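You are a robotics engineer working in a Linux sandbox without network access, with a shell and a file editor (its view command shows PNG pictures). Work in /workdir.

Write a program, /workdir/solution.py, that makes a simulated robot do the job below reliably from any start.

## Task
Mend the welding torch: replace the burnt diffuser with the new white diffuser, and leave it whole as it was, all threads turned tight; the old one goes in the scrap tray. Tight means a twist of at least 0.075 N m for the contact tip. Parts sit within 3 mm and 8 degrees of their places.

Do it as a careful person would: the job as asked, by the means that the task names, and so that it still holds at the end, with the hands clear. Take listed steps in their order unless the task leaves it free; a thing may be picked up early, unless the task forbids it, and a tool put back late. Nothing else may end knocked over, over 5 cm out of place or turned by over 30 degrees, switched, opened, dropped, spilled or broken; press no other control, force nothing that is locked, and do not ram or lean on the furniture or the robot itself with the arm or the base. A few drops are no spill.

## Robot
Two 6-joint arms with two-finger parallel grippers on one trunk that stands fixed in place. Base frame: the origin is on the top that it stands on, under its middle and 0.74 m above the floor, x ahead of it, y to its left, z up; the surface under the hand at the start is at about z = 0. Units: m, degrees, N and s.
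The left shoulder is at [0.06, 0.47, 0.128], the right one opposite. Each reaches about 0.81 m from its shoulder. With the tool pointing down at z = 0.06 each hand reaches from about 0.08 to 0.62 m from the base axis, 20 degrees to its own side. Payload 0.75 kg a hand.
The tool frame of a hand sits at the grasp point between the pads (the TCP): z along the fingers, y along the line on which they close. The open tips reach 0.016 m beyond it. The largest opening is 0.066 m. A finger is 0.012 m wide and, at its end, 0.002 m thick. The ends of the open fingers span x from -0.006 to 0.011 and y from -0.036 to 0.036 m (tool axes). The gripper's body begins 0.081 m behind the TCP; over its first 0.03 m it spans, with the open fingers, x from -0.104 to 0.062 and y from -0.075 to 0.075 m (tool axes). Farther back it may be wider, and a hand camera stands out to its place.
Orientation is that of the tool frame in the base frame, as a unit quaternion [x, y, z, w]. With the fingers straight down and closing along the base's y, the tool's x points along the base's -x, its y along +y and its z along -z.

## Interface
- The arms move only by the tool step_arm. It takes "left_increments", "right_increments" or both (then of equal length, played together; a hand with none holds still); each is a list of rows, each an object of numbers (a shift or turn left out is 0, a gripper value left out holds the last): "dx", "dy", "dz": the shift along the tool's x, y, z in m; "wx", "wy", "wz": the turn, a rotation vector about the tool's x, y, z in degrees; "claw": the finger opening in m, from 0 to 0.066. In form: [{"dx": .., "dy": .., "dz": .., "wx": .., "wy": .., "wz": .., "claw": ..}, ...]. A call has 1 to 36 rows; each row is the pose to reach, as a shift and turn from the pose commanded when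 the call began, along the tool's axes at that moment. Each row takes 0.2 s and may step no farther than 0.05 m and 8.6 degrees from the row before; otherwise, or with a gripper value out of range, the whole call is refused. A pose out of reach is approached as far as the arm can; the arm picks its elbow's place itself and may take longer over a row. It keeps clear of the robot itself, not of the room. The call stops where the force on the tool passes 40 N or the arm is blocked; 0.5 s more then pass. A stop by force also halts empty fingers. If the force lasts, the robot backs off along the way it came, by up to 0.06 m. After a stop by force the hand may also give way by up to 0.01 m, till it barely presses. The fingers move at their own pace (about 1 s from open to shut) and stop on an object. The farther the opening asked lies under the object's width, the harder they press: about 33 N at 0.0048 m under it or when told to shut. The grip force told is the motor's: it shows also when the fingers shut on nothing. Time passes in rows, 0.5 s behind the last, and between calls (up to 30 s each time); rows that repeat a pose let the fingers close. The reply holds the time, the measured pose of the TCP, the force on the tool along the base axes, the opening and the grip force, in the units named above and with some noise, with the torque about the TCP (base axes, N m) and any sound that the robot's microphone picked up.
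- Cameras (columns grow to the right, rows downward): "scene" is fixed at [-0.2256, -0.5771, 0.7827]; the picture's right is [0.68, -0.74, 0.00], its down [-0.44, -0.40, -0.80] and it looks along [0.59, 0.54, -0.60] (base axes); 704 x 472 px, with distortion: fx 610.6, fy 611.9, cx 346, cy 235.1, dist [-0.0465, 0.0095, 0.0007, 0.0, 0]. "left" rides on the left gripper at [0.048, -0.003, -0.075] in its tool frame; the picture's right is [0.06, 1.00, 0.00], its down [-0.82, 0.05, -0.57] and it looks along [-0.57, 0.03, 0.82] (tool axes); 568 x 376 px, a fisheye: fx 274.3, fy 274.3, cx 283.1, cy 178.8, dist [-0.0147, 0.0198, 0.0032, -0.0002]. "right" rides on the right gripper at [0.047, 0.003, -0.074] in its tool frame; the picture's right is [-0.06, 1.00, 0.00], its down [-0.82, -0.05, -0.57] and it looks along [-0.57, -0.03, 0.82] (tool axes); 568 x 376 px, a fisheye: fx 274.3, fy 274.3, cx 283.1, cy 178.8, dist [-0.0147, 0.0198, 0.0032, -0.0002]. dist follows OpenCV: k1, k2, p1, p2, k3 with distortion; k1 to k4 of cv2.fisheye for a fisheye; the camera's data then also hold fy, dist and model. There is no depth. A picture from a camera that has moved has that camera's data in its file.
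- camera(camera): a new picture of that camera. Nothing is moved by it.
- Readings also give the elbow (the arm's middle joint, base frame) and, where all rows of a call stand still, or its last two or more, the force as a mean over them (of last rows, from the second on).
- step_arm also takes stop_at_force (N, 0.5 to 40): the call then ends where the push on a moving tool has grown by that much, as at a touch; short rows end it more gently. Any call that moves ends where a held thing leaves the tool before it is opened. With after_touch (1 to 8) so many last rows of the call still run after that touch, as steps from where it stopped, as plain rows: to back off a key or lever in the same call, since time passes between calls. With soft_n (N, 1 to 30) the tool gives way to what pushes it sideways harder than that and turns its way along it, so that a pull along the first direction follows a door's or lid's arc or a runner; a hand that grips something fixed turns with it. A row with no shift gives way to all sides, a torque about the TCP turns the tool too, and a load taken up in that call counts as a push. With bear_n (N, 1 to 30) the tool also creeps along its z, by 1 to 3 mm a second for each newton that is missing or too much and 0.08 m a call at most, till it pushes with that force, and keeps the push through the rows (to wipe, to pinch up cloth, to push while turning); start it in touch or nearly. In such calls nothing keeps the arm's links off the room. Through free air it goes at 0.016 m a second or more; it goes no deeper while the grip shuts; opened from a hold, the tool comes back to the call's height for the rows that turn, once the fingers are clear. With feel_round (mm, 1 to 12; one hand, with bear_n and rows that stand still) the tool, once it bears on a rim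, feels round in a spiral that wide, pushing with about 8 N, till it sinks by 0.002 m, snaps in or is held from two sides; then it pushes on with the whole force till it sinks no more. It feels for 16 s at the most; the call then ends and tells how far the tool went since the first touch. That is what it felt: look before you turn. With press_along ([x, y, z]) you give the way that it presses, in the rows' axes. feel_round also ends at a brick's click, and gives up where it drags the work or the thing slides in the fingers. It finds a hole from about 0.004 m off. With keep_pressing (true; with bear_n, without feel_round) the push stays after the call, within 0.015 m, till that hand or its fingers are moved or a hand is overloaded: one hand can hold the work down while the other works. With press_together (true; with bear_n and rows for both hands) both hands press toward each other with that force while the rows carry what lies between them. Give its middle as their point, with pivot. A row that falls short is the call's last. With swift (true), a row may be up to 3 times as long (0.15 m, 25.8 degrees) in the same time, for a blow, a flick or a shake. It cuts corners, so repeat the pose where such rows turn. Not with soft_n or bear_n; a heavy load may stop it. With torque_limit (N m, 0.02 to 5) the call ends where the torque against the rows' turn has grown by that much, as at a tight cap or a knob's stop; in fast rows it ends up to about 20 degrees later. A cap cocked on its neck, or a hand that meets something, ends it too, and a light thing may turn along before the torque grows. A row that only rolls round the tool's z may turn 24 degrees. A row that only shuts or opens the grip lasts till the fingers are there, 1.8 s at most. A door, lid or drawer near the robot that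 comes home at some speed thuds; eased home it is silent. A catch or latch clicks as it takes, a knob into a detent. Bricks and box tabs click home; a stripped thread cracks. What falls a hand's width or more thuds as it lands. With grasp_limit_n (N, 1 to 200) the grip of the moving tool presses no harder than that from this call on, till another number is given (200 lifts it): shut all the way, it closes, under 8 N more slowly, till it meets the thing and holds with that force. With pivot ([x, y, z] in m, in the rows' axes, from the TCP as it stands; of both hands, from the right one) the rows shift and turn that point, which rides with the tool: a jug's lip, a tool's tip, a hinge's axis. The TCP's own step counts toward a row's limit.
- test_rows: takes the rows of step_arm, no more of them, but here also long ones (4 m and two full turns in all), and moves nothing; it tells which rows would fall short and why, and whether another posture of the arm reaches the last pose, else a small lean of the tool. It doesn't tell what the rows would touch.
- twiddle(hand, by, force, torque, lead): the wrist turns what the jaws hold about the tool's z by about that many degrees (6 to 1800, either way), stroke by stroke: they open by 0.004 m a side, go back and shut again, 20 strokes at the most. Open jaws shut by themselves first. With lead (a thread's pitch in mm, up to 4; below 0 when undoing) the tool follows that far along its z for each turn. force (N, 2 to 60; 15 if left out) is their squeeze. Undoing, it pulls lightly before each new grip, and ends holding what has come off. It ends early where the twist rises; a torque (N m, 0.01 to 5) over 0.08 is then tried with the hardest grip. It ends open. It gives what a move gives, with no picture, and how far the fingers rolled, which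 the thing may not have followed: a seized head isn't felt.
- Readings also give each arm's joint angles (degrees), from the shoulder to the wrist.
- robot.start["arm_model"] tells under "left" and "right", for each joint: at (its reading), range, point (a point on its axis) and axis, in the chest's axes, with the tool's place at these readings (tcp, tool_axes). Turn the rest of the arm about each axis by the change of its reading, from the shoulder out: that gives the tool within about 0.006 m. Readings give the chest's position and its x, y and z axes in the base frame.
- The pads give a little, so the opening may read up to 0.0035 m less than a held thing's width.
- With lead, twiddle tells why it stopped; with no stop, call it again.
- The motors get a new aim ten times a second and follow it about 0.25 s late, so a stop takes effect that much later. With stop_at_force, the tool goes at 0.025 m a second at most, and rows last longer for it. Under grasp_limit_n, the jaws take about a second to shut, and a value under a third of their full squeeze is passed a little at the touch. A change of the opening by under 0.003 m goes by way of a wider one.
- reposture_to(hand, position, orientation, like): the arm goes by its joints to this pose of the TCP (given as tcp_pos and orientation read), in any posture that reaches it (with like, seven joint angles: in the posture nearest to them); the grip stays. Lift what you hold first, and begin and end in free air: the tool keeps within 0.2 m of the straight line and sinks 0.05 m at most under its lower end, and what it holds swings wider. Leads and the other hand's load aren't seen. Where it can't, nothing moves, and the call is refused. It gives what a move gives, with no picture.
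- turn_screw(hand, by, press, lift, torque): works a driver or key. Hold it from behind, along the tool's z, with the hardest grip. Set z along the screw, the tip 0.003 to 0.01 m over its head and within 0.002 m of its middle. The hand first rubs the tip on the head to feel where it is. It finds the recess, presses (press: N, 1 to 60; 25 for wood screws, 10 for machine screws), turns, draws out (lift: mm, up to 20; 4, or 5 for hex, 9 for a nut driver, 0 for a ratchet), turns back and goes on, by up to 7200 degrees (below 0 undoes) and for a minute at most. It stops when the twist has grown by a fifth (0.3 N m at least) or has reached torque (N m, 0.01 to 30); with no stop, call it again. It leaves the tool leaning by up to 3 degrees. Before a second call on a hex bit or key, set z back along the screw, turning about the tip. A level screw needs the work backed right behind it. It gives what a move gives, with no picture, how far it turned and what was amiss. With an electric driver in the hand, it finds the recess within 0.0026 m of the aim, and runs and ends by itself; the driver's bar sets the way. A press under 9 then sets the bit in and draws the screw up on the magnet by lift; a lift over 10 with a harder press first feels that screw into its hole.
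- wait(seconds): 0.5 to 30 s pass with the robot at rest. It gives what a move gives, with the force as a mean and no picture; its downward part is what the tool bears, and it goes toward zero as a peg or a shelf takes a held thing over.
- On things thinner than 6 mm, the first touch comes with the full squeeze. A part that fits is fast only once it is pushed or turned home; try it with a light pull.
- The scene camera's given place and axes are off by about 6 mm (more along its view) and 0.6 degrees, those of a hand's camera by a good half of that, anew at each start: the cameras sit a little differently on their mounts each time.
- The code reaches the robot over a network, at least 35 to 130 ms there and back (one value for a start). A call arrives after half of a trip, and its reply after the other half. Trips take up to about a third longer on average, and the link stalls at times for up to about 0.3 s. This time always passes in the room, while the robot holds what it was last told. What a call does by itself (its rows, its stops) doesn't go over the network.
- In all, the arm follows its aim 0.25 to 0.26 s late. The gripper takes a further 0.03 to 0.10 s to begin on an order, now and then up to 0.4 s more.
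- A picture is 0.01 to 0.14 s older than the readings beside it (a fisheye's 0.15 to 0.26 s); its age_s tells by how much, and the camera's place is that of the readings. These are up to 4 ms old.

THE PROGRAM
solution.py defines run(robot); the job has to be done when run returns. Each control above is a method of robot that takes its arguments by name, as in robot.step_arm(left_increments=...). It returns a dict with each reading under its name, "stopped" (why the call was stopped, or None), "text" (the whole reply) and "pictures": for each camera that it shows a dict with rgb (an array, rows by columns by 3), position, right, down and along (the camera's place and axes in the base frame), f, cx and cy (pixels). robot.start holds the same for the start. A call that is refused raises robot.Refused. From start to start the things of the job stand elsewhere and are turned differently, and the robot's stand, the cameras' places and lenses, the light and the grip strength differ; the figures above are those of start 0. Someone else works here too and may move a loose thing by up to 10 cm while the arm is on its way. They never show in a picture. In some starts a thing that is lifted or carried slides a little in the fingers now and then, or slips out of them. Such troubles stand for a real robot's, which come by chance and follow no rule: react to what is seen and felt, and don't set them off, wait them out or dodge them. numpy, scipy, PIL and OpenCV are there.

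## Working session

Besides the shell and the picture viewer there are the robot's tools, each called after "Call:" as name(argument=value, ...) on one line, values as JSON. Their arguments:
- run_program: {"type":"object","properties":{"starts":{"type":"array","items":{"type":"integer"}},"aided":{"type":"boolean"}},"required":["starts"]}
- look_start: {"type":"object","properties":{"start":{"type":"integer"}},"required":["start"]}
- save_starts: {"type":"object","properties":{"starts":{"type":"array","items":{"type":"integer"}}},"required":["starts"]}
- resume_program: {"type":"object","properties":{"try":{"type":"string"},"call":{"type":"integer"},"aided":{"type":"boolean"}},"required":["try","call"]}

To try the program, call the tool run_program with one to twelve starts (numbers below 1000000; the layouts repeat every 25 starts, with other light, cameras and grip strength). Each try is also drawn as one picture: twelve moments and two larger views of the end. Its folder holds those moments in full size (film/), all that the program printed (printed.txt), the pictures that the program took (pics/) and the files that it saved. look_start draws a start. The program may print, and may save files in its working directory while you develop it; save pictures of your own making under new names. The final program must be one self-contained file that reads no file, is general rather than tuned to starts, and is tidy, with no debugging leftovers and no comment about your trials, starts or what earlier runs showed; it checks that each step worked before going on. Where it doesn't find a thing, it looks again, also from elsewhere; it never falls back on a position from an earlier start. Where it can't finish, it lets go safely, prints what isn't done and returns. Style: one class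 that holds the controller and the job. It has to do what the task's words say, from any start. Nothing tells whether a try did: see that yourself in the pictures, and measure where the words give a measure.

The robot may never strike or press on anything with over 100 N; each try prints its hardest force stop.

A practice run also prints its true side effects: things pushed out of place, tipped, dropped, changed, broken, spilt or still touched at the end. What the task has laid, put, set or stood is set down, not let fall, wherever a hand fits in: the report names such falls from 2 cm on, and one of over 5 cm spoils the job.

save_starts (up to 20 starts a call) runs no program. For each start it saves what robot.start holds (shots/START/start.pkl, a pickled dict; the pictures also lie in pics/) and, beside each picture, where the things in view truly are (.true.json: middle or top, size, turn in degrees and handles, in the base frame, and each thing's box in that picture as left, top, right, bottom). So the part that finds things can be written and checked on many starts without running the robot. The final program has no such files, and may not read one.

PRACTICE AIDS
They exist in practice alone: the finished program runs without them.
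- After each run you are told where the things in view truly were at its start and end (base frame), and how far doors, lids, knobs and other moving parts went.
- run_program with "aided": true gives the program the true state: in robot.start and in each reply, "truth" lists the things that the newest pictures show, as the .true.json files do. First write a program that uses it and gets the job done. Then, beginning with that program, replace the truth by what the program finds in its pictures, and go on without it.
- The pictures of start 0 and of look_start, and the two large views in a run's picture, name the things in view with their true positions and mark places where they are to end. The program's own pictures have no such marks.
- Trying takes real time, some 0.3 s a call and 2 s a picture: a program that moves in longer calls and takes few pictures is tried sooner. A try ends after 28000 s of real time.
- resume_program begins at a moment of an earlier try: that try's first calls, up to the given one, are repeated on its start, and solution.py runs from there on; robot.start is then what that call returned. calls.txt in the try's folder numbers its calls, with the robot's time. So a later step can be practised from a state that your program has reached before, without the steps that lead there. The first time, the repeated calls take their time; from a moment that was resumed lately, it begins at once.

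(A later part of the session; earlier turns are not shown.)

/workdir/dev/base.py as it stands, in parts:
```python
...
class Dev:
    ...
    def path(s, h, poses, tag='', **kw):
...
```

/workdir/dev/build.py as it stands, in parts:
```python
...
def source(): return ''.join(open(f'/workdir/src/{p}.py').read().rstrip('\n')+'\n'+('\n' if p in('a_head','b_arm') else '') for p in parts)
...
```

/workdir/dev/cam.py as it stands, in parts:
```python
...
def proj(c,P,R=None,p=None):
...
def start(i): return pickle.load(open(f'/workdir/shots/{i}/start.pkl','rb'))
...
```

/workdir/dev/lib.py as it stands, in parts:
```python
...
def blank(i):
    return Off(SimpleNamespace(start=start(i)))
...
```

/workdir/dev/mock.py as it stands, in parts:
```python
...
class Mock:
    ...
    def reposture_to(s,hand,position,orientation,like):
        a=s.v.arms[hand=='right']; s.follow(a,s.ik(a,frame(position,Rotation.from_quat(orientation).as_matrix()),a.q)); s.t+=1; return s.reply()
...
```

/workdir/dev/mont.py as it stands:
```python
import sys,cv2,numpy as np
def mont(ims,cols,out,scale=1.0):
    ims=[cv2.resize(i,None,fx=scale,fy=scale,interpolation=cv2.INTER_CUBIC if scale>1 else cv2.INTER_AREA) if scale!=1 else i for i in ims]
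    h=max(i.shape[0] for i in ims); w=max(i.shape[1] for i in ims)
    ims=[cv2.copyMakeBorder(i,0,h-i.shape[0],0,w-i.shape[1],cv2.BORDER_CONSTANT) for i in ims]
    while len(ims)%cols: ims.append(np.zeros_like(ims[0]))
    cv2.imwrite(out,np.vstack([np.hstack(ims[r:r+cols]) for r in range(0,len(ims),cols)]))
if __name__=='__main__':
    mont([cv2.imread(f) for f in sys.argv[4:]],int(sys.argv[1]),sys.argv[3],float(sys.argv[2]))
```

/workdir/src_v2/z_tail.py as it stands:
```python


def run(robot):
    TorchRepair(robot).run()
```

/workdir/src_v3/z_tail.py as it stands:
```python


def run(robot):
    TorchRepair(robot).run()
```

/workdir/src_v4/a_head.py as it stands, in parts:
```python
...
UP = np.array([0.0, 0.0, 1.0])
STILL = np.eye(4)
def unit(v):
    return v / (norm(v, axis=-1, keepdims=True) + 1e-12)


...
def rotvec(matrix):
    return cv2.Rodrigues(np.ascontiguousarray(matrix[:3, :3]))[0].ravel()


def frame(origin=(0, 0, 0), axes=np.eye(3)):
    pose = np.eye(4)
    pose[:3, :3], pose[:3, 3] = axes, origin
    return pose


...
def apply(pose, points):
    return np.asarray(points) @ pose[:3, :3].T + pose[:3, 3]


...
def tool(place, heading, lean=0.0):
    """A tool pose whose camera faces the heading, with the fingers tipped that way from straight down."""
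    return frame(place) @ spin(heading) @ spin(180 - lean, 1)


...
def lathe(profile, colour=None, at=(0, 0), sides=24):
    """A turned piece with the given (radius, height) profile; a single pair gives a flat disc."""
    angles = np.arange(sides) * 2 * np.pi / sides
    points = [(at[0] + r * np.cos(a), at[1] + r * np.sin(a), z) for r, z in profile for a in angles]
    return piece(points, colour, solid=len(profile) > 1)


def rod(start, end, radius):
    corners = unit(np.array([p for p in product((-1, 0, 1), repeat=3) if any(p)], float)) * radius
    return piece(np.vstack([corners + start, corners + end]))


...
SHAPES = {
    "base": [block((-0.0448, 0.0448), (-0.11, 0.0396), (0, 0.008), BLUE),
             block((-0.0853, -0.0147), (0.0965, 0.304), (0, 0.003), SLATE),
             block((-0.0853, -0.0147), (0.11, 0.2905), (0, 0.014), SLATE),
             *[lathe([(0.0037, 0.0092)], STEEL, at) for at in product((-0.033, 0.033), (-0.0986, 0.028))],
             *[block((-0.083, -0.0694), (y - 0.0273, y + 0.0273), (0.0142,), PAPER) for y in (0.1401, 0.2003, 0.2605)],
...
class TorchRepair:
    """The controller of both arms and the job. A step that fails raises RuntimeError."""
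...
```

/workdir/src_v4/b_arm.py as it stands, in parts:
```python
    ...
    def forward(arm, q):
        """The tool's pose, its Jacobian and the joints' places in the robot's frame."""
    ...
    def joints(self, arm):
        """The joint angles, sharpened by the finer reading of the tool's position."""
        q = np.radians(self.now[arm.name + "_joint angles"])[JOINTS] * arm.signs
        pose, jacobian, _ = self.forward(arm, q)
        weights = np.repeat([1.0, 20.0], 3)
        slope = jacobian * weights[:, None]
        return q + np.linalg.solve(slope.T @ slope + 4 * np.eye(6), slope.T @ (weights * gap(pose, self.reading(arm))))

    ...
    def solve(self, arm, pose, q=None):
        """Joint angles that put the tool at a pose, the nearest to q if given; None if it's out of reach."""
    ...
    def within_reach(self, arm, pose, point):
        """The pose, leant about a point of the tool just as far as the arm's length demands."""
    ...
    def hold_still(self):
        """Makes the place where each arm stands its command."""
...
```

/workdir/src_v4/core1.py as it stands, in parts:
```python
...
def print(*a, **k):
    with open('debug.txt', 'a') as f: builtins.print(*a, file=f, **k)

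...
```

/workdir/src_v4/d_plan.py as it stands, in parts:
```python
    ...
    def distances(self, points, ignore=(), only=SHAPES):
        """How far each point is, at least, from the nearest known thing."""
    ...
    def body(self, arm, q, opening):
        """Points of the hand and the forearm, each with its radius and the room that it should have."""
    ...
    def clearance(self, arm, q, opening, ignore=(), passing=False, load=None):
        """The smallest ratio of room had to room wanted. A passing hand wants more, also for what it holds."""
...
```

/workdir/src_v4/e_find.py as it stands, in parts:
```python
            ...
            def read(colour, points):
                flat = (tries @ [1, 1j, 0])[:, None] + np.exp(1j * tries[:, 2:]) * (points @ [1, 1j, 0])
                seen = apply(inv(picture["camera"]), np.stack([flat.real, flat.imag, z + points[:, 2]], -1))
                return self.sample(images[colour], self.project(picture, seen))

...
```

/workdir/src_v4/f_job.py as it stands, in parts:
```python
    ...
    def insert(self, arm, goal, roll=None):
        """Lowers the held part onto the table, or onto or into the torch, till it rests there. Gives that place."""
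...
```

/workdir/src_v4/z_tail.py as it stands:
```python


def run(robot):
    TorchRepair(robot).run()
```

```bash
cd /workdir && cat runs/027_start36/printed.txt; grep -n -i -B3 -A3 "repost\|refus" runs/027_start36/calls.txt | head -80; wc -l runs/027_start36/calls.txt; for d in runs/027_*; do echo -n "$d $(grep -c reposture $d/calls.txt); "; done
```

```text
Trouble: it found no way there; nothing moved
The torch is mended.
1:1 0.8 s reposture_to
2:2 1.6 s reposture_to
3-3 3.0 s step_arm
4-4 6.0 s step_arm
5-5 9.6 s step_arm
--
327-327 486.1 s step_arm
328-328 487.1 s step_arm
329-329 491.8 s step_arm
330:330 492.6 s reposture_to
331:331 493.4 s reposture_to
332-332 494.1 s step_arm
333-333 494.9 s step_arm
334-334 495.6 s step_arm
411 runs/027_start36/calls.txt
runs/027_start25 4; runs/027_start26 4; runs/027_start27 4; runs/027_start28 4; runs/027_start29 4; runs/027_start30 6; runs/027_start31 4; runs/027_start32 4; runs/027_start33 6; runs/027_start34 6; runs/027_start35 4; runs/027_start36 4; 
```

```bash
cd /workdir && cat dev/sub.py dev/build.py; sed -n 1,200p dev/mock.py
```

```text
def sub(p,a,b,n=1):
    s=open(p).read(); assert s.count(a)==n,(p,a,s.count(a)); open(p,'w').write(s.replace(a,b))
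A,B,C,D,E,F=[f'/workdir/src/{x}.py' for x in ('a_head','b_arm','c_vision','d_plan','e_find','f_job')]
import sys,re,ast
parts=['a_head','b_arm','c_vision','d_plan','e_find','f_job']
def source(): return ''.join(open(f'/workdir/src/{p}.py').read().rstrip('\n')+'\n'+('\n' if p in('a_head','b_arm') else '') for p in parts)
def final():
    s=source(); lines=s.split('\n'); drop=set()
    for n in ast.walk(ast.parse(s)):
        if isinstance(n,ast.Expr) and isinstance(n.value,ast.Call) and isinstance(n.value.func,ast.Attribute) and n.value.func.attr in('note','mark') \
           or isinstance(n,ast.FunctionDef) and n.name in('note','mark'): drop|=set(range(n.lineno-1,n.end_lineno))
    s='\n'.join(l for i,l in enumerate(lines) if i not in drop)
    s=re.sub(r'\n{3,}(?=    )','\n\n',s)
    return s+open('/workdir/src/z_tail.py').read()
if __name__=='__main__':
    s=source()
    if sys.argv[1]=='dev':
        w=open('/workdir/src/devwrap.py').read()
        rs=[a for a in sys.argv[2:] if a.endswith('.pkl')]; ex=[a for a in sys.argv[2:] if a.endswith('.py')]
        w=w.replace('RESUME = None','RESUME = '+repr(['/workdir/'+r for r in rs]))
        s+=w+''.join('\n'+open(e).read() for e in ex)
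    else: s=final()
    open('/workdir/solution.py','w').write(s); compile(s,'s','exec'); print(len(s.split('\n')),'lines')
"""Kinematic mock: no pictures; look/spot/find_fixture use the truth. Tests logic, reach and clearances."""
exec(open('/workdir/dev/lib.py').read())
from scipy.spatial.transform import Rotation
import traceback,re,io,contextlib
class Refused(Exception): pass
class Mock:
    Refused=Refused
    def __init__(s,i):
        s.start=start(i); s.v=v=blank(i); v.quiet=True; T=truth(i); o=np.array(T['gas nozzle']['centre'])*[1,1,0]; s.t=0; s.calls=0; s.pics=0
        rng=np.random.default_rng(i)
        for a in v.arms: a.base=frame(-o); a.error[:6]=np.radians(rng.normal(size=6)*[1,1,1,2,1.5,1.5]); a.q=v.joints(a); a.w=.066; a.u=a.q.copy()
        l=T['torch leaflet']; w=T['white diffuser']; c=np.array(w['centre'])-o
        v.places={'base':STILL,'torch':STILL,'tray':frame((-.05,-.24,0)),'leaflet':frame(np.array(l['centre'])*[1,1,0]-o)@spin(l['yaw']+90)@frame((-.0965,0,0)),**{n:SEATS[n] for n in (NOZZLE,TIP,OLD)}}
        v.places[NEW]=frame(c-[0,0,.012]) if w['tilt']<45 else frame((c[0],c[1],.01))@spin(-80)@spin(90,1)@spin(90)@frame((0,0,-.012))
        s.thread=1440; s.over=0; s.fz={'left':0,'right':0}; s.worst=9; s.reply()
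    def reply(s,text=''):
        v=s.v; r=dict(v.now,stopped=None,text=text,time_s=s.t); s.calls+=1
        for a in v.arms:
            P=v.forward(a,a.q)[0]; r[a.name+'_tcp_pos']=P[:3,3].tolist(); r[a.name+'_orientation']=Rotation.from_matrix(P[:3,:3]).as_quat().tolist()
            r[a.name+'_joint angles']=np.insert(np.degrees(a.q*a.signs),2,0).tolist(); r[a.name+'_grip_width']=a.w
            r[a.name+'_wrist_force']=[0,0,s.fz[a.name]]; r[a.name+'_wrist_torque']=[0,0,0.03+(0.3 if a.part==TIP and s.thread>=1440 else 0)]
        v.now=r; return r
    def ik(s,a,P,q):
        for _ in range(12):
            at,J,_=s.v.forward(a,q); g=gap(at,P)
            if norm(g)<1e-7: break
            q=q+np.linalg.solve(J.T@J+1e-8*np.eye(6),J.T@g)
        assert norm(g)<1e-3 and (q>a.limits[:,0]).all() and (q<a.limits[:,1]).all(),('short',np.degrees(q))
        return q
    def follow(s,a,u):
        v=s.v; B=v.stiction(a,a.q); q=np.clip(a.q,u-B[1],u-B[0]); a.u=u
        s.fz[a.name]=0
        if a.part:
            P=v.pose(a,q)@a.grasp; on=norm(P[:2,3])<(.0025 if a.part==TIP else .006) and P[2,3]>.08 or (a.part==TIP and s.thread>5)
            floor=(PARTS[a.part].seat if on else .004 if P[1,3]<-.17 and P[1,3]>-.3 and abs(P[0,3]+.05)<.05 else 0)
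            if a.part==TIP and not on and norm(P[:2,3])<.009 and P[2,3]>.1: floor=STEM_TOP
            if a.part==TIP and on:
                s.thread=min(1440,max(0,s.thread-np.degrees(q[5]-a.q[5]))) if P[2,3]<.147 or s.thread>5 else 0
                if s.thread>5: q=s.ik(a,inv(frame(a.error[12:])@a.base)@frame(-P[:3,3]*[1,1,0])@v.pose(a,q),q+a.error[:6])-a.error[:6]
                floor=.14+(1440-s.thread)/360*PITCH
            if abs(P[2,2])<.5: floor+=PARTS[a.part].width/2
            if (P[2,2]>.9 or abs(P[2,2])<.1) and P[2,3]<floor or (a.part==TIP and s.thread>5):
                s.fz[a.name]=2000*(floor-P[2,3]); goal=inv(frame(a.error[12:])@a.base)@frame(UP*(floor-P[2,3]))@v.pose(a,q); q=s.ik(a,goal,q+a.error[:6])-a.error[:6]
        a.q=q; s.reply(); s.calls-=1
        pose=v.pose(a); ign=[n for n in PARTS if n in v.places and norm(apply(v.places[n],UP*PARTS[n].hold)-pose[:3,3])<.07]
        c=v.clearance(a,q,a.w,ign)
        if c<s.worst: s.worst=c; s.worst_at=(s.calls,a.name,pose[:3,3].round(3))
    def step_arm(s,**kw):
        v=s.v
        for a in v.arms:
            rows=kw.get(a.name+'_increments')
            if not rows: continue
            assert len(rows)<=36; P0=v.forward(a,a.u)[0]; last=P0
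            for r in rows:
                P=P0@frame([r.get(k,0) for k in('dx','dy','dz')],rot(np.radians([r.get(k,0) for k in('wx','wy','wz')]))); g=gap(last,P); last=P
                if norm(g[3:])>.05 or np.degrees(norm(g[:3]))>(24 if set(r)<={'wz','claw'} else 8.6): raise Refused(str(g))
                s.follow(a,s.ik(a,P,a.u)); s.t+=.2
                if 'claw' in r: s.claw(a,r['claw'])
        s.t+=.6; return s.reply()
    def claw(s,a,w):
        v=s.v; T=v.pose(a)
        if a.part and w>PARTS[a.part].width:
            v.places[a.part]=T@a.grasp; a.part=None
        if w<.01 and not a.part:
            for n in (NOZZLE,TIP,OLD,NEW):
                if n in v.places and norm(apply(v.places[n],UP*PARTS[n].length/2)-apply(T,PARTS[n].pad))<.02:
                    if v.places[n][2,2]<.5: v.places[n]=s.ctl.places[n].copy()
                    a.part,a.grasp=n,inv(T)@v.places.pop(n); a.grasp=frame((0,-apply(a.grasp,UP*PARTS[n].hold)[1],0))@a.grasp; break
        a.w=max(w,PARTS[a.part].width-.001 if a.part else 0)
    def reposture_to(s,hand,position,orientation,like):
        a=s.v.arms[hand=='right']; s.follow(a,s.ik(a,frame(position,Rotation.from_quat(orientation).as_matrix()),a.q)); s.t+=1; return s.reply()
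    def wait(s,seconds): s.t+=seconds; return s.reply()
class Sim(Off):
    keep=('carry','MARK','trouble')
    def note(self,*w):
        if not self.quiet or w[0] in self.keep: self.lines.append(' '.join(map(str,w))); 
        if not self.quiet: print(self.robot.calls,*w)
    def calibrate(self,arm,pic): return True
    def develop(self,arm,pic): return {}
    def look(self,arm):
        self.robot.pics+=1; self.check_hold(arm); t=self.robot.v.arms[arm.name=='right']
        if arm.part and norm(gap(arm.grasp,t.grasp)[3:])>.003: arm.grasp=t.grasp.copy()
        return dict(sure=True)
    def find_fixture(self,arm,pic):
        t=self.robot.v.arms[arm.name=='right']; arm.base,arm.error,arm.tied=t.base,t.error.copy(),True; self.other(arm).base=t.base
        self.places.update({n:self.robot.v.places[n] for n in ('base','torch',NOZZLE,TIP,OLD)}); return True
    def tray_in_place(self,pic): return True
    def make_out(self,pic,name,near,radius):
        P=self.robot.v.places[name]
        if name in PARTS and lies(P):
            c=apply(P,UP*PARTS[name].length/2); P=frame(c-UP*PARTS[name].width/2)@spin(np.degrees(np.arctan2(P[1,2],P[0,2])))@LYING[name]
        if P[2,2]>.9 and name in PARTS and name!=TIP: P=frame(P[:3,3])
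        return P,.9+.001*self.robot.pics
if __name__=='__main__':
    verbose='-v' in sys.argv
    for i in [int(a) for a in sys.argv[1:] if a!='-v']:
        m=Mock(i); v=m.ctl=Sim(m); v.lines=[]; v.quiet=not verbose; t=time.time(); end='ok'
        try:
            with contextlib.redirect_stdout(sys.stdout if verbose else io.StringIO()): v.run()
        except SystemExit: end='exit'
        except Exception as e: end=traceback.format_exc()[-900:] if verbose or not isinstance(e,RuntimeError) else repr(e)
        print(i,end,v.undone(),f'sim {m.t:.0f}s calls {m.calls} pics {m.pics} cpu {time.time()-t:.0f} worst {m.worst:.2f}',m.worst_at[2] if m.worst<1 else '','|',';'.join(dict.fromkeys(re.sub(r'carry (...)\w*( diffuser)? (.)\w* (\S+ \S+) .*',r'\1 \3 \4',l) for l in v.lines if not verbose)),flush=True)
```

```bash
cd /workdir && python3 - <<'E'
L=[l.split() for l in open('runs/027_start36/calls.txt')]
for i,l in enumerate(L[:-1]):
    if l[-1]=='wait' and L[i+1][-1]!='camera': print(*[' '.join(x) for x in L[i-8:i+6]],sep='\n')
print([l[0] for l in L if l[-1]=='camera'])
E
grep -n "TEXT" runs/0{25,26,28,30}_*/debug.txt | grep -v "heard\|torque grew" | cut -c1-330
```

```text
196 284.3 s camera
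197 287.3 s step_arm
198 288.4 s wait
199 288.4 s camera
200 291.0 s step_arm
201 292.1 s step_arm
202 293.3 s step_arm
203 294.1 s step_arm
204 295.2 s wait
205 296.2 s wait
206 297.0 s step_arm
207 298.1 s step_arm
208 299.3 s step_arm
209 300.5 s step_arm
197 287.3 s step_arm
198 288.4 s wait
199 288.4 s camera
200 291.0 s step_arm
201 292.1 s step_arm
202 293.3 s step_arm
203 294.1 s step_arm
204 295.2 s wait
205 296.2 s wait
206 297.0 s step_arm
207 298.1 s step_arm
208 299.3 s step_arm
209 300.5 s step_arm
210 302.0 s step_arm
['7', '10', '13', '17', '20', '23', '27', '39', '54', '76', '79', '88', '155', '163', '175', '178', '190', '193', '196', '199', '212', '224', '229', '257', '261', '273', '347', '364', '374', '410']
runs/025_start14/debug.txt:438:[343 517s]   TEXT step_arm stopped in row 9 (left hand): the held thing left the tool; the commanded pose is now the measured one ['stopped in row 9 (left hand): the held thing left the tool; the commanded pose is now the measured one']
runs/026_start15/debug.txt:443:[261 394s]   TEXT step_arm stopped in row 1 (left hand): the held thing left the tool; the commanded pose is now the measured one ['stopped in row 1 (left hand): the held thing left the tool; the commanded pose is now the measured one']
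runs/030_start28/debug.txt:217:[195 214s]   TEXT step_arm None ['left hand out of reach, approached as far as the arm can: row 1 (row 1: joint 6 at its end (1 is at the shoulder); short by 0.001 m and 3.0 degrees)']
runs/030_start28/debug.txt:218:[199 217s]   TEXT step_arm None ['left hand out of reach, approached as far as the arm can: row 1 (row 1: joint 6 at its end (1 is at the shoulder); short by 0.001 m and 3.0 degrees)']
runs/030_start28/debug.txt:219:[203 220s]   TEXT step_arm None ['left hand out of reach, approached as far as the arm can: row 1 (row 1: joint 6 at its end (1 is at the shoulder); short by 0.001 m and 3.0 degrees)']
runs/030_start28/debug.txt:220:[207 223s]   TEXT step_arm None ['left hand out of reach, approached as far as the arm can: row 1 (row 1: joint 6 at its end (1 is at the shoulder); short by 0.001 m and 3.0 degrees)']
runs/030_start28/debug.txt:221:[211 226s]   TEXT step_arm None ['left hand out of reach, approached as far as the arm can: row 1 (row 1: joint 6 at its end (1 is at the shoulder); short by 0.001 m and 3.0 degrees)']
runs/030_start28/debug.txt:222:[215 229s]   TEXT step_arm None ['left hand out of reach, approached as far as the arm can: row 1 (row 1: joint 6 at its end (1 is at the shoulder); short by 0.001 m and 3.0 degrees)']
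runs/030_start28/debug.txt:223:[218 231s]   TEXT step_arm None ['left hand out of reach, approached as far as the arm can: row 1 (row 1: joint 6 at its end (1 is at the shoulder); short by 0.001 m and 3.0 degrees)']
runs/030_start28/debug.txt:224:[221 234s]   TEXT step_arm None ['left hand out of reach, approached as far as the arm can: row 1 (row 1: joint 6 at its end (1 is at the shoulder); short by 0.001 m and 3.0 degrees)']
```

```bash
cd /workdir && cat > solution.py <<'E'
import numpy as np
def run(robot):
    s = robot.start
    print(s["text"][:1500])
    for hand in ("left", "right"):
        p = np.array(s[hand + "_tcp_pos"]); sh = np.array([0.06, 0.47 if hand == "left" else -0.47, 0.128])
        for d in (0, 0.001, 0.003, 0.01):
            try:
                r = robot.reposture_to(hand=hand, position=(p + d * (sh - p) / np.linalg.norm(sh - p)).tolist(), orientation=s[hand + "_orientation"], like=s[hand + "_joint angles"])
                print(hand, d, "ok", r[hand + "_tcp_pos"], r[hand + "_joint angles"]); break
            except robot.Refused as e:
                print(hand, d, e)
E
```

```text
(no output)
```

Call:
resume_program(try="027_start36", call=203)

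```text
start 36: the program ran to its end; ended at 295 s after 5 calls; force stops 0; side effects: torch tip is still touched; picture: runs/031_start36/film.png
truly, at the start (base frame, m): white diffuser middle [0.132, 0.126, 0.012], turned -156.0 degrees; contact tip middle [0.21, 0.05, 0.163], turned -90.0 degrees; gas nozzle middle [0.21, 0.05, 0.145], turned -90.0 degrees; torch scrap top [0.16, -0.19, 0.004], turned -90.0 degrees; torch leaflet middle [0.385, -0.041, 0.133], turned -94.0 degrees; scrap tray middle [0.16, -0.19, 0.015], turned -90.0 degrees
truly, at the end (base frame, m): white diffuser middle [0.046, 0.081, 0.012], turned -155.0 degrees; contact tip middle [0.223, 0.514, 0.254], turned 93.0 degrees; gas nozzle middle [0.11, -0.048, 0.042], turned -98.0 degrees; torch scrap top [0.16, -0.19, 0.004], turned -90.0 degrees; scrap tray middle [0.16, -0.19, 0.015], turned -90.0 degrees; torch leaflet middle [0.385, -0.041, 0.133], turned -94.0 degrees
time_s: 294.1
left_tcp_pos: [0.222, 0.5149, 0.2609]
left_orientation: [0.002, 1.0, 0.019, -0.024]
left_wrist_force: [0.0, 1.0, -0.5]
left_wrist_torque: [0.02, 0.04, 0.03]
left_grip_width: 0.0141
left_gripper_force: 32.7
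left_joint angles: [-12.1, -34.3, 0.0, 114.6, -2.9, 102.1, -13.0]
left_elbow: [-0.0571, 0.4449, 0.409]
right_tcp_pos: [0.0445, 0.0841, 0.021]
right_orientation: [0.758, -0.639, -0.086, -0.1]
right_wrist_force: [-0.1, 2.5, 1.9]
right_wrist_torque: [-0.18, 0.01, 0.01]
right_grip_width: 0.033
right_gripper_force: 0.2
right_joint angles: [91.7, 36.7, 0.0, 76.7, -0.4, 51.5, -7.9]
right_elbow: [0.0529, -0.243, 0.333]
right hand out of reach, approached as far as the arm can: row 1 (row 1: the arm would meet the robot's body; short by 0.004 m and 0.0 degrees)
right joints allow a turn about the tool's z of: [0.0, 0.0]
chest position: [-0.0001, 0.0, 0.1279]
chest axes: [[1.0, 0.0, 0.0], [0.0, 1.0, 0.0], [0.0, 0.0, 1.0]]
left 0 ok [0.222, 0.5149, 0.2609] [-12.2, -34.3, 0.0, 114.6, -2.8, 102.1, -13.0]
right 0 it found no way there; nothing moved
right 0.001 it found no way there; nothing moved
right 0.003 it found no way there; nothing moved
right 0.01 it found no way there; nothing moved
```

```bash
cd /workdir && ls runs/031_start36/film runs/027_start36/film
```

```text
runs/027_start36/film:
00_0s.png
01_32s.png
02_64s.png
03_94s.png
04_119s.png
05_148s.png
06_186s.png
07_232s.png
08_292s.png
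09_386s.png
10_481s.png
11_587s.png

runs/031_start36/film:
00_0s.png
01_23s.png
02_50s.png
03_71s.png
04_88s.png
05_106s.png
06_133s.png
07_157s.png
08_186s.png
09_220s.png
10_259s.png
11_295s.png
```

View /workdir/runs/031_start36/film.png

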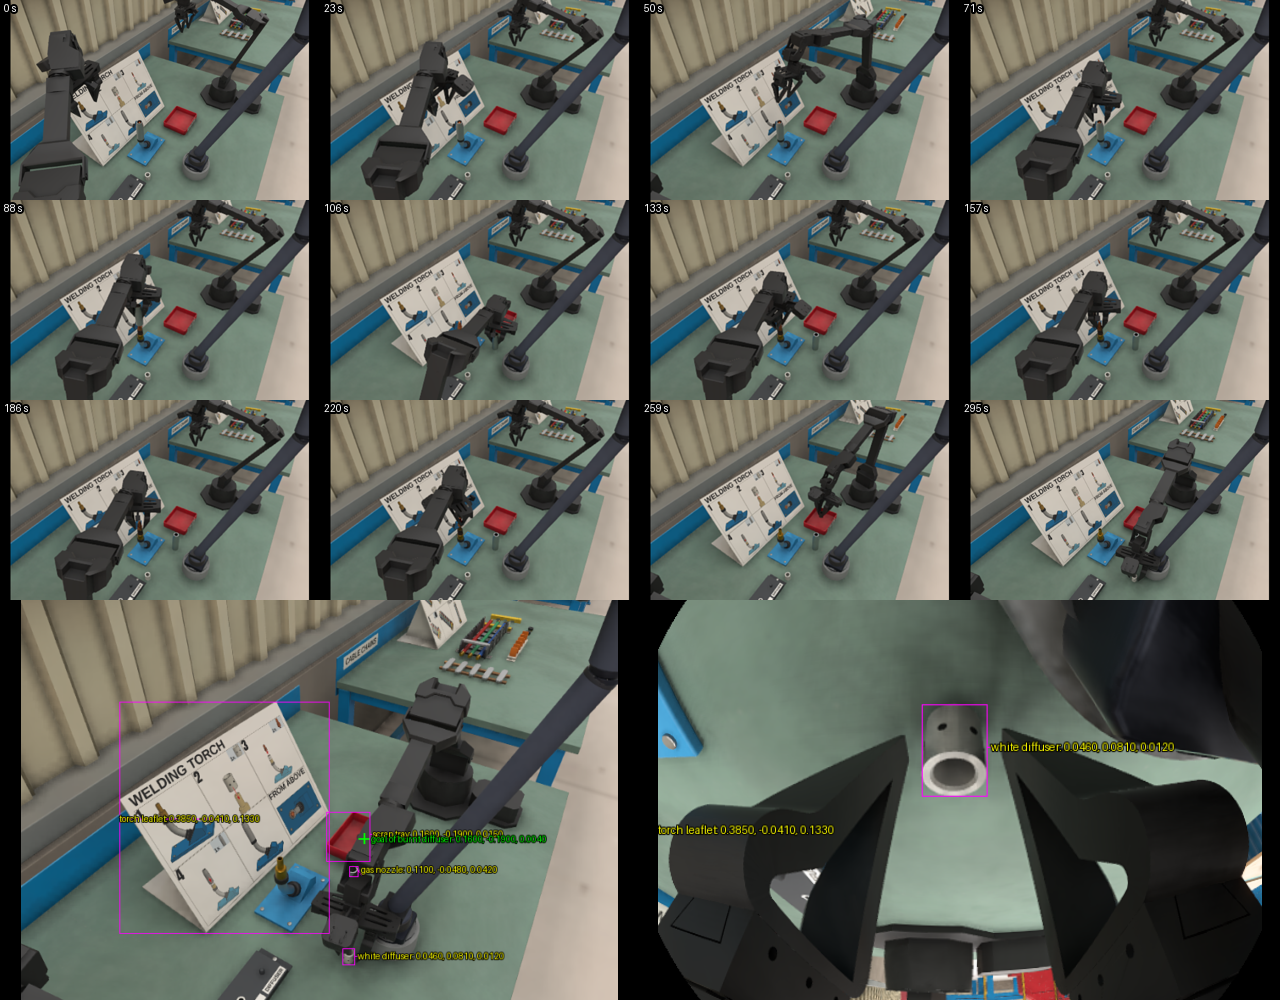

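```bash
cd /workdir && cat dev/cam.py | head -60; ls shots/0 shots/0/pics; python3 - <<'E'
import json,glob
for i in range(0,25,2):
    f=glob.glob(f'/workdir/shots/{i}/pics/*scene.json')[0]; j=json.load(open(f)); print(i,[round(x,2) for x in j['position']],[round(x,2) for x in j['along']])
E
```

```text
import numpy as np, cv2, pickle, json, glob
from scipy.spatial.transform import Rotation as Rot
np.set_printoptions(precision=4, suppress=True, linewidth=200)
def camRp(c):
    R=np.array([c['right'],c['down'],c['along']],float).T
    u,_,v=np.linalg.svd(R); return u@v,np.array(c['position'],float)
def proj(c,P,R=None,p=None):
    if R is None: R,p=camRp(c)
    q=(np.asarray(P,float)-p)@R; k=c['dist']
    if c['model']=='fisheye':
        r=np.hypot(q[...,0],q[...,1])+1e-12; t=np.arctan2(r,q[...,2]); t2=t*t
        s=t*(1+t2*(k[0]+t2*(k[1]+t2*(k[2]+t2*k[3]))))/r
        x,y=q[...,0]*s,q[...,1]*s
    else:
        a,b=q[...,0]/q[...,2],q[...,1]/q[...,2]; r2=a*a+b*b; g=1+r2*(k[0]+r2*(k[1]+r2*k[4]))
        x=a*g+2*k[2]*a*b+k[3]*(r2+2*a*a); y=b*g+k[2]*(r2+2*b*b)+2*k[3]*a*b
    return np.stack([c['f']*x+c['cx'],c['fy']*y+c['cy']],-1)
def rect(c,z,x0,x1,y0,y1,res=0.0005,R=None,p=None):
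    xs=np.arange(x1,x0,-res); ys=np.arange(y1,y0,-res)
    X,Y=np.meshgrid(xs,ys,indexing='ij'); uv=proj(c,np.stack([X,Y,np.full_like(X,z)],-1),R,p).astype(np.float32)
    return cv2.remap(c['rgb'][...,::-1].copy(),uv[...,0],uv[...,1],cv2.INTER_CUBIC)
def grid(im,x0,x1,y0,y1,res,step=0.02):
    for x in np.arange(np.ceil(x0/step)*step,x1,step):
        r=int(round((x1-x)/res)); cv2.line(im,(0,r),(8,r),(0,255,255),1); cv2.putText(im,f'{x*1000:.0f}',(10,r+4),0,.35,(0,255,255),1)
    for y in np.arange(np.ceil(y0/step)*step,y1,step):
        r=int(round((y1-y)/res)); cv2.line(im,(r,0),(r,8),(0,255,255),1); cv2.putText(im,f'{y*1000:.0f}',(r-10,18),0,.35,(0,255,255),1)
    return im
def start(i): return pickle.load(open(f'/workdir/shots/{i}/start.pkl','rb'))
def truth(i):
    t={}
    for c in ['scene','left','right']:
        for x in json.load(open(f'/workdir/shots/{i}/pics/000_{c}.true.json'))['things']: t[x['name']]=x
    return t
shots/0:
pics
start.pkl

shots/0/pics:
000_left.json
000_left.png
000_left.true.json
000_right.json
000_right.png
000_right.true.json
000_scene.json
000_scene.png
000_scene.true.json
0 [-0.23, -0.58, 0.78] [0.59, 0.54, -0.6]
2 [-0.39, -0.63, 0.67] [0.71, 0.54, -0.45]
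4 [-0.32, 0.53, 1.15] [0.52, -0.44, -0.73]
6 [-0.25, 0.47, 0.65] [0.6, -0.6, -0.53]
8 [-0.11, -0.57, 0.73] [0.31, 0.68, -0.66]
10 [-0.16, -0.56, 0.9] [0.42, 0.52, -0.74]
12 [-0.01, -0.67, 0.87] [0.34, 0.65, -0.68]
14 [-0.53, 0.76, 0.82] [0.61, -0.63, -0.49]
16 [-0.25, 0.98, 0.92] [0.41, -0.75, -0.52]
18 [-0.25, -0.36, 0.85] [0.52, 0.42, -0.74]
20 [-0.38, -0.57, 0.72] [0.71, 0.47, -0.53]
22 [-0.28, -0.74, 0.69] [0.52, 0.7, -0.48]
24 [-0.24, 0.38, 0.79] [0.59, -0.48, -0.65]
```

```bash
cd /workdir && python3 - <<'E'
exec(open('dev/cam.py').read())
ims=[]
for i in (0,6,8,12,16,24):
    c=start(i)['pictures']['scene']; im=cv2.resize(c['rgb'][...,::-1],None,fx=1,fy=1)
    a=np.linspace(0,2*np.pi,40)
    for r,z in ((.045,0),(.045,.04)):
        cv2.polylines(im,[proj(c,np.c_[r*np.cos(a),r*np.sin(a),z+0*a]).astype(np.int32)],True,(0,255,255),1)
    for x in (0,-.1,-.2):
        for z in np.arange(0.1,0.7,.1):
            u=proj(c,[x,0,z]).astype(int); cv2.circle(im,tuple(u.tolist()),2,{0:(0,0,255),-.1:(0,255,0),-.2:(255,0,0)}[x],-1)
    ims.append(cv2.resize(im,(704,472)))
cv2.imwrite('v/trunk.png',np.vstack([np.hstack(ims[k:k+2]) for k in (0,2,4)]))
E
```

```text
(no output)
```

View /workdir/v/trunk.png

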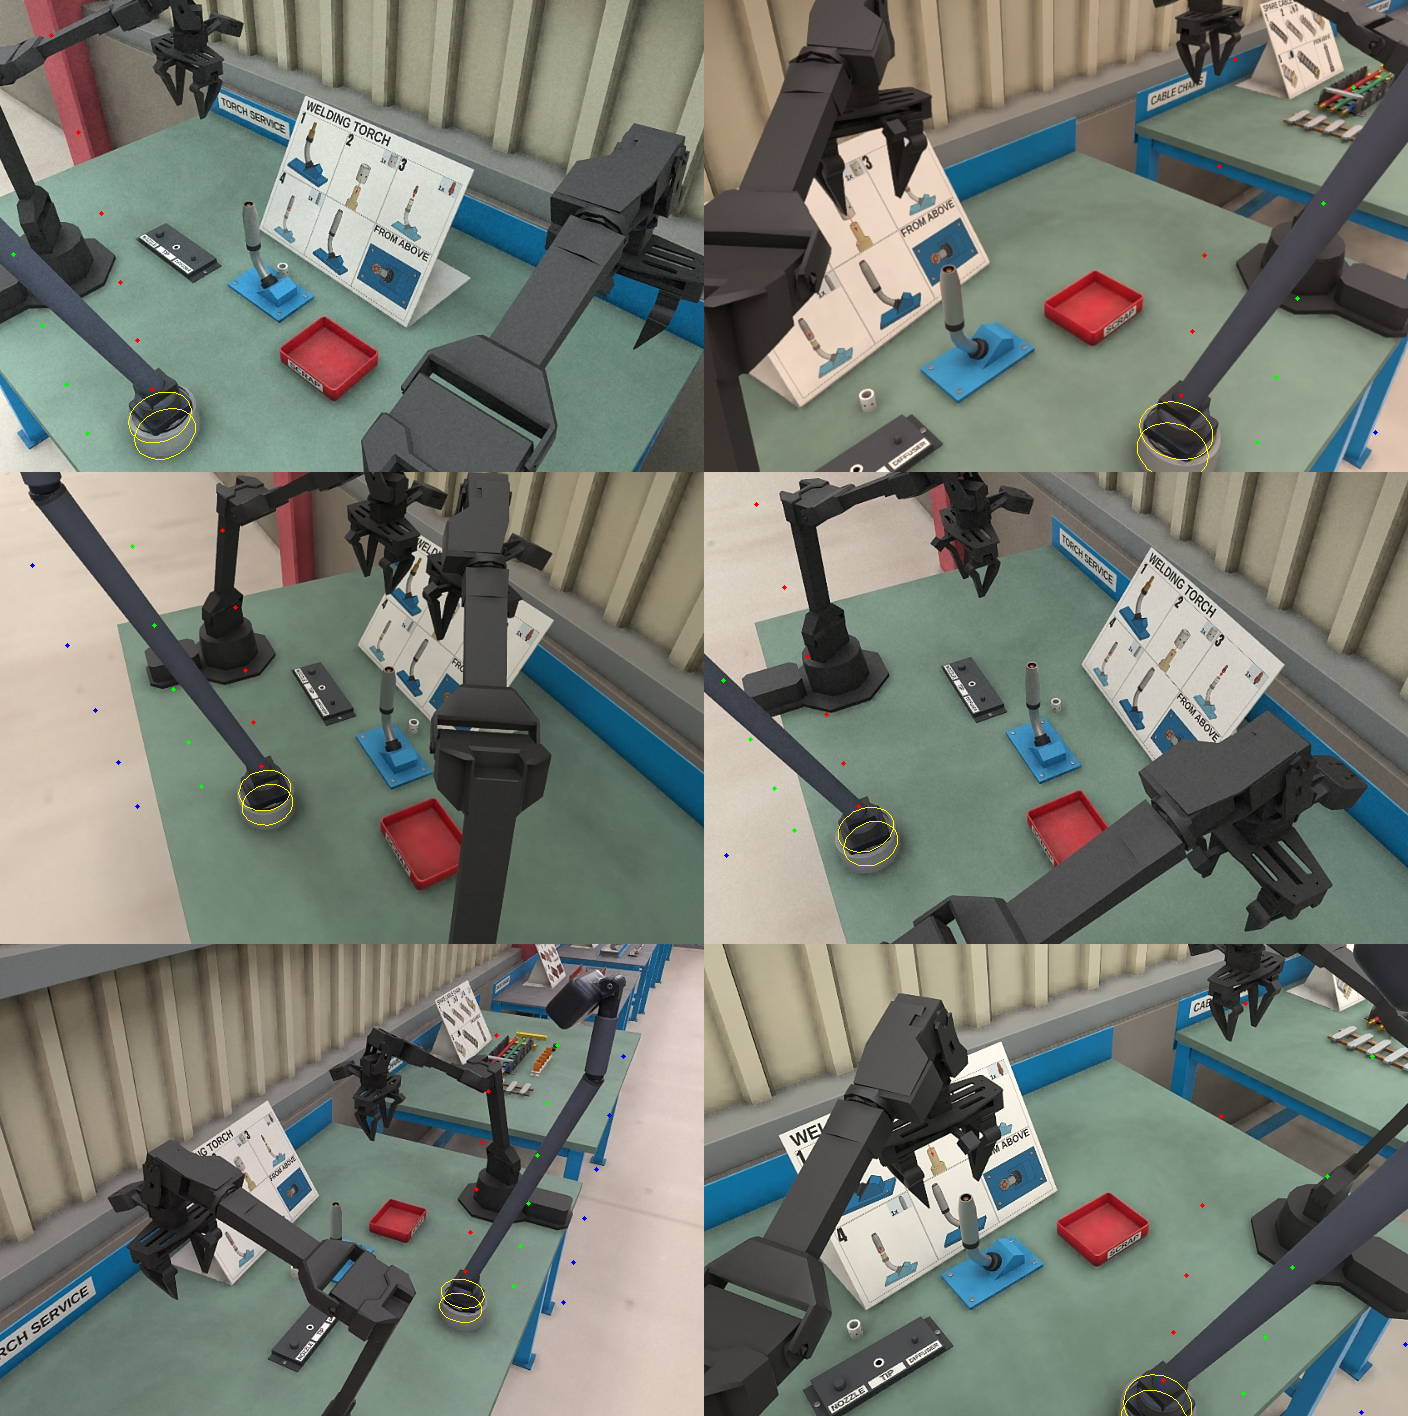

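```bash
cd /workdir && python3 - <<'E'
import sys; sys.path.insert(0,'dev'); import build
s=build.source()+'''
import pickle
def run(robot):
    me = TorchRepair(robot); me.hold_still(); rng = np.random.default_rng(1); out = []
    for arm in me.arms:
        n = 0
        while n < 220:
            r, a, z = rng.uniform(.06, .17), rng.uniform(-1.7, 1.7), rng.choice([.02, .02, .06, .1])
            P = tool((r * np.cos(a), r * np.sin(a), z), rng.uniform(0, 360), rng.choice([0, 15, -15, 25, -25, 42, -42]))
            q = me.solve(arm, P)
            if q is None: continue
            n += 1
            via = frame(unit(P[:3, 3] * [1, 1, 0] + [.1, 0, 0]) * .12 + UP * .05) @ P
            q0 = me.joints(arm); q1 = me.solve(arm, me.within_reach(arm, via, (0, 0, 0)), q)
            if q1 is None: continue
            poses = [me.forward(arm, x)[0] for x in np.linspace(q0, q1, 5)[1:]] + [P]
            rows = []
            for pose in poses:
                c = inv(arm.aim) @ pose
                rows.append(dict(zip(("dx", "dy", "dz", "wx", "wy", "wz"), np.r_[c[:3, 3], np.degrees(rotvec(c))].tolist()), claw=0.033))
            try: t = robot.test_rows(**{arm.name + "_increments": rows})["text"]
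            except robot.Refused as e: t = "REFUSED " + str(e)
            out.append((arm.name, q, P, t))
    pickle.dump(out, open("probe.pkl", "wb"))
'''
open('solution.py','w').write(s)
E
```

```text
(no output)
```

Call:
run_program(starts=[11], aided=true)

```text
start 11: the program ran to its end; ended at 41 s after 369 calls; force stops 0; side effects: none; picture: runs/032_start11/film.png
truly, at the start (base frame, m): white diffuser middle [0.132, 0.126, 0.012], turned -156.0 degrees; contact tip middle [0.21, 0.05, 0.163], turned -90.0 degrees; gas nozzle middle [0.21, 0.05, 0.145], turned -90.0 degrees; torch scrap top [0.16, -0.19, 0.004], turned -90.0 degrees; torch leaflet middle [0.385, -0.041, 0.133], turned -94.0 degrees; scrap tray middle [0.16, -0.19, 0.015], turned -90.0 degrees
truly, at the end (base frame, m): white diffuser middle [0.132, 0.126, 0.012], turned -156.0 degrees; contact tip middle [0.21, 0.05, 0.163], turned -90.0 degrees; gas nozzle middle [0.21, 0.05, 0.145], turned -90.0 degrees; torch scrap top [0.16, -0.19, 0.004], turned -90.0 degrees; torch leaflet middle [0.385, -0.041, 0.133], turned -94.0 degrees; scrap tray middle [0.16, -0.19, 0.015], turned -90.0 degrees
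```

```bash
cd /workdir && cat dev/lib.py | head -30; python3 - <<'E'
exec(open('/workdir/dev/lib.py').read())
import re,collections
out=pickle.load(open('runs/032_start11/probe.pkl','rb'))
print(collections.Counter(re.sub(r'[-\d.]+','N',t)[:160] for *_,t in out).most_common(8))
SHAPES['trunk']=[lathe([(0.047,0),(0.047,0.045),(0.03,0.1)],sides=12), rod((0,0,0.08),(-0.18,0,0.63),0.022)]
v=blank(11); v.places={'trunk':STILL}
rows=[]
for n,q,P,t in out:
    a=v.arms[n=='right']; pts,rad,room=v.body(a,q,.033); d=v.distances(pts)-rad
    k=np.argmin(d); rows.append((d[k], "robot's body" in t, k, pts[k].round(3), apply(inv(P),pts[k]).round(3), re.findall(r'short by ([\d.]+)',t)[-1:], 'other' if ('short' in t and "robot's body" not in t) else ''))
rows.sort(key=lambda r:r[0])
for lo in np.arange(-.02,.06,.005):
    m=[r for r in rows if lo<=r[0]<lo+.005 and not r[6]]; print(round(lo,3),len(m),sum(r[1] for r in m))
for r in rows:
    if r[1] and r[0]>.012 or not r[1] and not r[6] and r[0]<.004: print(round(r[0],3),*r[1:])
E
```

```text
import sys; sys.path.insert(0,'/workdir/dev')
import pickle, time
from build import source
exec(source())
from cam import start, truth
from mont import mont
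np.set_printoptions(precision=4, suppress=True, linewidth=220)
class Off(TorchRepair):
    quiet=False
    def note(self,*w):
        if not self.quiet: print(*w)
def blank(i):
    return Off(SimpleNamespace(start=start(i)))
def overlay(v,pic,scale=2,box=None,names=None):
    things=v.in_view(pic['camera'])
    im=cv2.resize(pic['rgb'][...,::-1],None,fx=scale,fy=scale,interpolation=cv2.INTER_CUBIC)
    E=v.expected_edges(pic,things,{n:p for n,_,p in things})
    uv=v.project(pic,E[:,:3])
    for p,o in zip(uv,E[:,3:5]):
        c=(p+.5)*scale-.5; cv2.line(im,tuple(np.int32(c.round())),tuple(np.int32((c+o*scale*.7).round())),(0,0,255),1)
    cs,_=cv2.findContours(cv2.resize(np.uint8(pic['hidden']),None,fx=scale,fy=scale,interpolation=cv2.INTER_NEAREST),cv2.RETR_LIST,cv2.CHAIN_APPROX_NONE); cv2.drawContours(im,cs,-1,(0,160,0),1)
    return im if box is None else im[box[1]*scale:box[3]*scale,box[0]*scale:box[2]*scale]
def restore(e,when='after'):
    v=Off.__new__(Off); v.random=np.random.default_rng(0); v.now=e['now']; v.last_seen={}; v.handled=set(PARTS); v.__dict__.update({k:x for k,x in pickle.loads(e[when]).items() if k!="seated"})
    arm=[a for a in v.arms if a.name==e['hand']][0]; pic=v.develop(arm,e['pic']); pic['camera']=v.camera(arm)
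    return v,arm,pic
[('every row is in reach', 161), ("right hand would fall short: row N (row N: the arm would meet the robot's body; short by N m and N degrees; no clear posture reaches the last pose from here; it", 30), ("left hand would fall short: row N (row N: the arm would meet the robot's body; short by N m and N degrees; no clear posture reaches the last pose from here; it ", 24), ('left hand would fall short: row N, N, N, N (row N: the arm would meet the other arm; short by N m and N degrees; no clear posture reaches the last pose from her', 22), ('right hand would fall short: row N, N (row N: joint N at its end (N is at the shoulder); short by N m and N degrees; another posture of the arm reaches the last', 17), ("right hand would fall short: row N (row N: the arm would meet the robot's body; short by N m and N degrees; no clear posture reaches the last pose from here)", 15), ('left hand would fall short: row N, N (row N: joint N at its end (N is at the shoulder); short by N m and N degrees; another posture of the arm reaches the last ', 14), ('left hand would fall short: row N, N, N, N (row N: the arm would meet the other arm; short by N m and N degrees; another posture of the arm reaches the last pos', 13)]
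-0.02 20 19
-0.015 13 12
-0.01 14 10
-0.005 17 12
0.0 6 0
0.005 13 2
0.01 13 2
0.015 14 0
0.02 15 0
0.025 9 0
0.03 12 0
0.035 8 0
0.04 8 0
0.045 7 0
0.05 4 0
0.055 15 0
-0.017 False 411 [-0.034 -0.002  0.19 ] [ 0.046  0.03  -0.121] [] 
-0.011 False 439 [ 0.001 -0.023  0.082] [ 0.062  0.03  -0.081] [] 
-0.009 False 508 [-0.034 -0.011  0.177] [-0.115  0.    -0.09 ] [] 
-0.009 False 438 [-0.022  0.008  0.175] [ 0.062  0.03  -0.094] [] 
-0.008 False 498 [-0.011 -0.01   0.137] [-0.115 -0.027 -0.09 ] [] 
-0.006 False 454 [-0.011 -0.012  0.137] [-0.104  0.027 -0.081] [] 
-0.003 False 422 [ 0.026 -0.012  0.092] [ 0.062 -0.015 -0.108] [] 
-0.002 False 439 [ 0.002 -0.038  0.067] [ 0.062  0.03  -0.081] [] 
-0.001 False 142 [-0.047  0.015  0.179] [-0.024 -0.075 -0.075] [] 
-0.0 False 430 [-0.018 -0.003  0.196] [ 0.062  0.015 -0.135] [] 
-0.0 False 403 [-0.017  0.017  0.166] [ 0.047 -0.03  -0.081] [] 
0.001 False 302 [ 0.011 -0.025  0.101] [-0.062  0.03  -0.081] [] 
0.001 False 142 [ 0.014 -0.032  0.086] [-0.024 -0.075 -0.075] [] 
0.001 False 439 [ 0.026 -0.025  0.082] [ 0.062  0.03  -0.081] [] 
0.002 False 434 [0.009 0.029 0.101] [ 0.062  0.015 -0.081] [] 
0.003 False 419 [0.021 0.033 0.079] [ 0.062 -0.03  -0.081] [] 
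0.003 False 223 [-0.017  0.02   0.169] [ 0.012 -0.075 -0.075] [] 
0.014 True 277 [0.031 0.03  0.099] [ 0.024  0.075 -0.075] ['0.006'] 
0.014 True 25 [ 0.06  -0.     0.051] [-0.018  0.038 -0.026] ['0.007'] 
```

```bash
cd /workdir && sed -n 150,400p src/e_find.py
```

```text
    @staticmethod
    def table_grid(arm):
        return apply(arm.base, [(x, y, 0) for y in (0.1, -0.15, 0.33) for x in (0.3, 0.16, 0.44)])

    def tour(self, name):
        """Gives pictures, and the points that they aim at, of where a thing was last and then of all the table."""
        targets = [(self.last_seen[name], 2)] if name in self.last_seen else []
        for target, count in targets + [(target, 1) for target in self.table_grid(self.arms[0])]:
            arms = sorted(self.arms, key=lambda arm: norm(target - self.shoulder(arm)) + 0.3 * bool(arm.part))
            for arm in arms[:count]:
                for picture in self.views(arm, [target], 0.33):
                    yield picture, target

    def find(self, name):
        """A thing's place. If it isn't known, looks for it till a picture shows it plainly or all are taken."""
        if name not in self.places:
            best = None, SEEN
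            for picture, target in self.tour(name):
                best = max(best, self.make_out(picture, name, target, 0.25), key=lambda fit: fit[1])
                self.note("tour", name, round(best[1], 2), None if best[0] is None else (best[0][:3, 3] * 1e3).round(1))
                if best[1] > (PLAIN if name in PARTS else SEEN):
                    break
            if best[0] is None:
                raise RuntimeError("the %s was not found" % name)
            self.note_place(name, best[0])
        return self.places[name]

    def check_tray(self, arm):
        """Sees from above where the tray stands now."""
        target = self.last_seen["tray"]
        if not any(self.spot(picture, "tray", target, 0.13) for picture in self.views(arm, [target], 0.33)):
            self.find("tray")

    def tray_in_place(self, picture):
        """Tells whether a picture is red just where the tray should show."""
        numbers, drawn = self.draw(picture, self.in_view(picture["camera"]))
        expected = np.array([d.name == "tray" for d in drawn])[numbers] & ~picture["hidden"]
        red = self.likeness(picture, "tray", RED) > 0
        self.note("tray overlap", round((expected & red).sum() / (1 + (expected | red).sum()), 2))
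        return (expected & red).sum() >= 0.65 * (expected | red).sum()

    def find_fixture(self, arm, picture):
        """Ties an arm's frame to the torch's, if the picture shows its base plate and the rack."""
        score, place = self.search(picture, "base", self.table_grid(arm)[0], 0.3)[0]
        before = arm.base, arm.error, arm.covariance, dict(self.places)
        arm.base = inv(place) @ arm.base
        self.places.update({"base": STILL, "torch": STILL}, **{name: SEATS[name] for name in (NOZZLE, TIP, OLD)})
        marks = apply(inv(self.camera(arm)), [(0, -0.035, 0.008), (-0.05, 0.2, 0.014)])
        nudged = np.array([self.project(picture, apply(inv(nudge(1e-4 * e)), marks)) for e in np.eye(6)])
        slope = (nudged - self.project(picture, marks)).reshape(6, 4).T / 1e-4 @ self.camera_slope(arm)
        self.correct(arm, slope, np.zeros(4), inv(inv(slope @ arm.covariance @ slope.T) + np.eye(4) / 4 ** 2))
        arm.tied = picture["sure"] = score > 0.3 and self.refine(arm, picture, with_head=True)
        if not arm.tied:
            arm.base, arm.error, arm.covariance, self.places = before
        elif not self.other(arm).tied:
            self.other(arm).base = arm.base
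        picture["camera"] = self.camera(arm)
        return arm.tied

    def survey(self, arm):
        """Calibrates an arm on its own fingers and on the fixture, and notes the other things in view."""
        calibrated = self.calibrate(arm, self.develop(arm, self.robot.start["pictures"][arm.name]))
        self.rest(self.other(arm))
        self.rest(arm)
        for picture in self.views(arm, self.table_grid(arm), 0.42):
            calibrated = calibrated or self.calibrate(arm, picture)
            picture["camera"] = self.camera(arm)
            if calibrated and self.find_fixture(arm, picture):
                break
        else:
            raise RuntimeError("the %s hand didn't find the torch" % arm.name)
        for picture in chain([picture], self.views(arm, [np.array([0, 0.04, 0])], 0.36)):
            for name in ("leaflet", "tray", NEW) if picture["sure"] else ():
                place, score = self.make_out(picture, name, (0, 0), 0.35)
                if score > self.best_sighting.get(name, SEEN):
                    self.best_sighting[name] = score
                    self.note_place(name, place)
                    self.note("sighted", name, round(score, 2), (place[:3, 3] * 1e3).round(1), place[:3, 2].round(2))
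```

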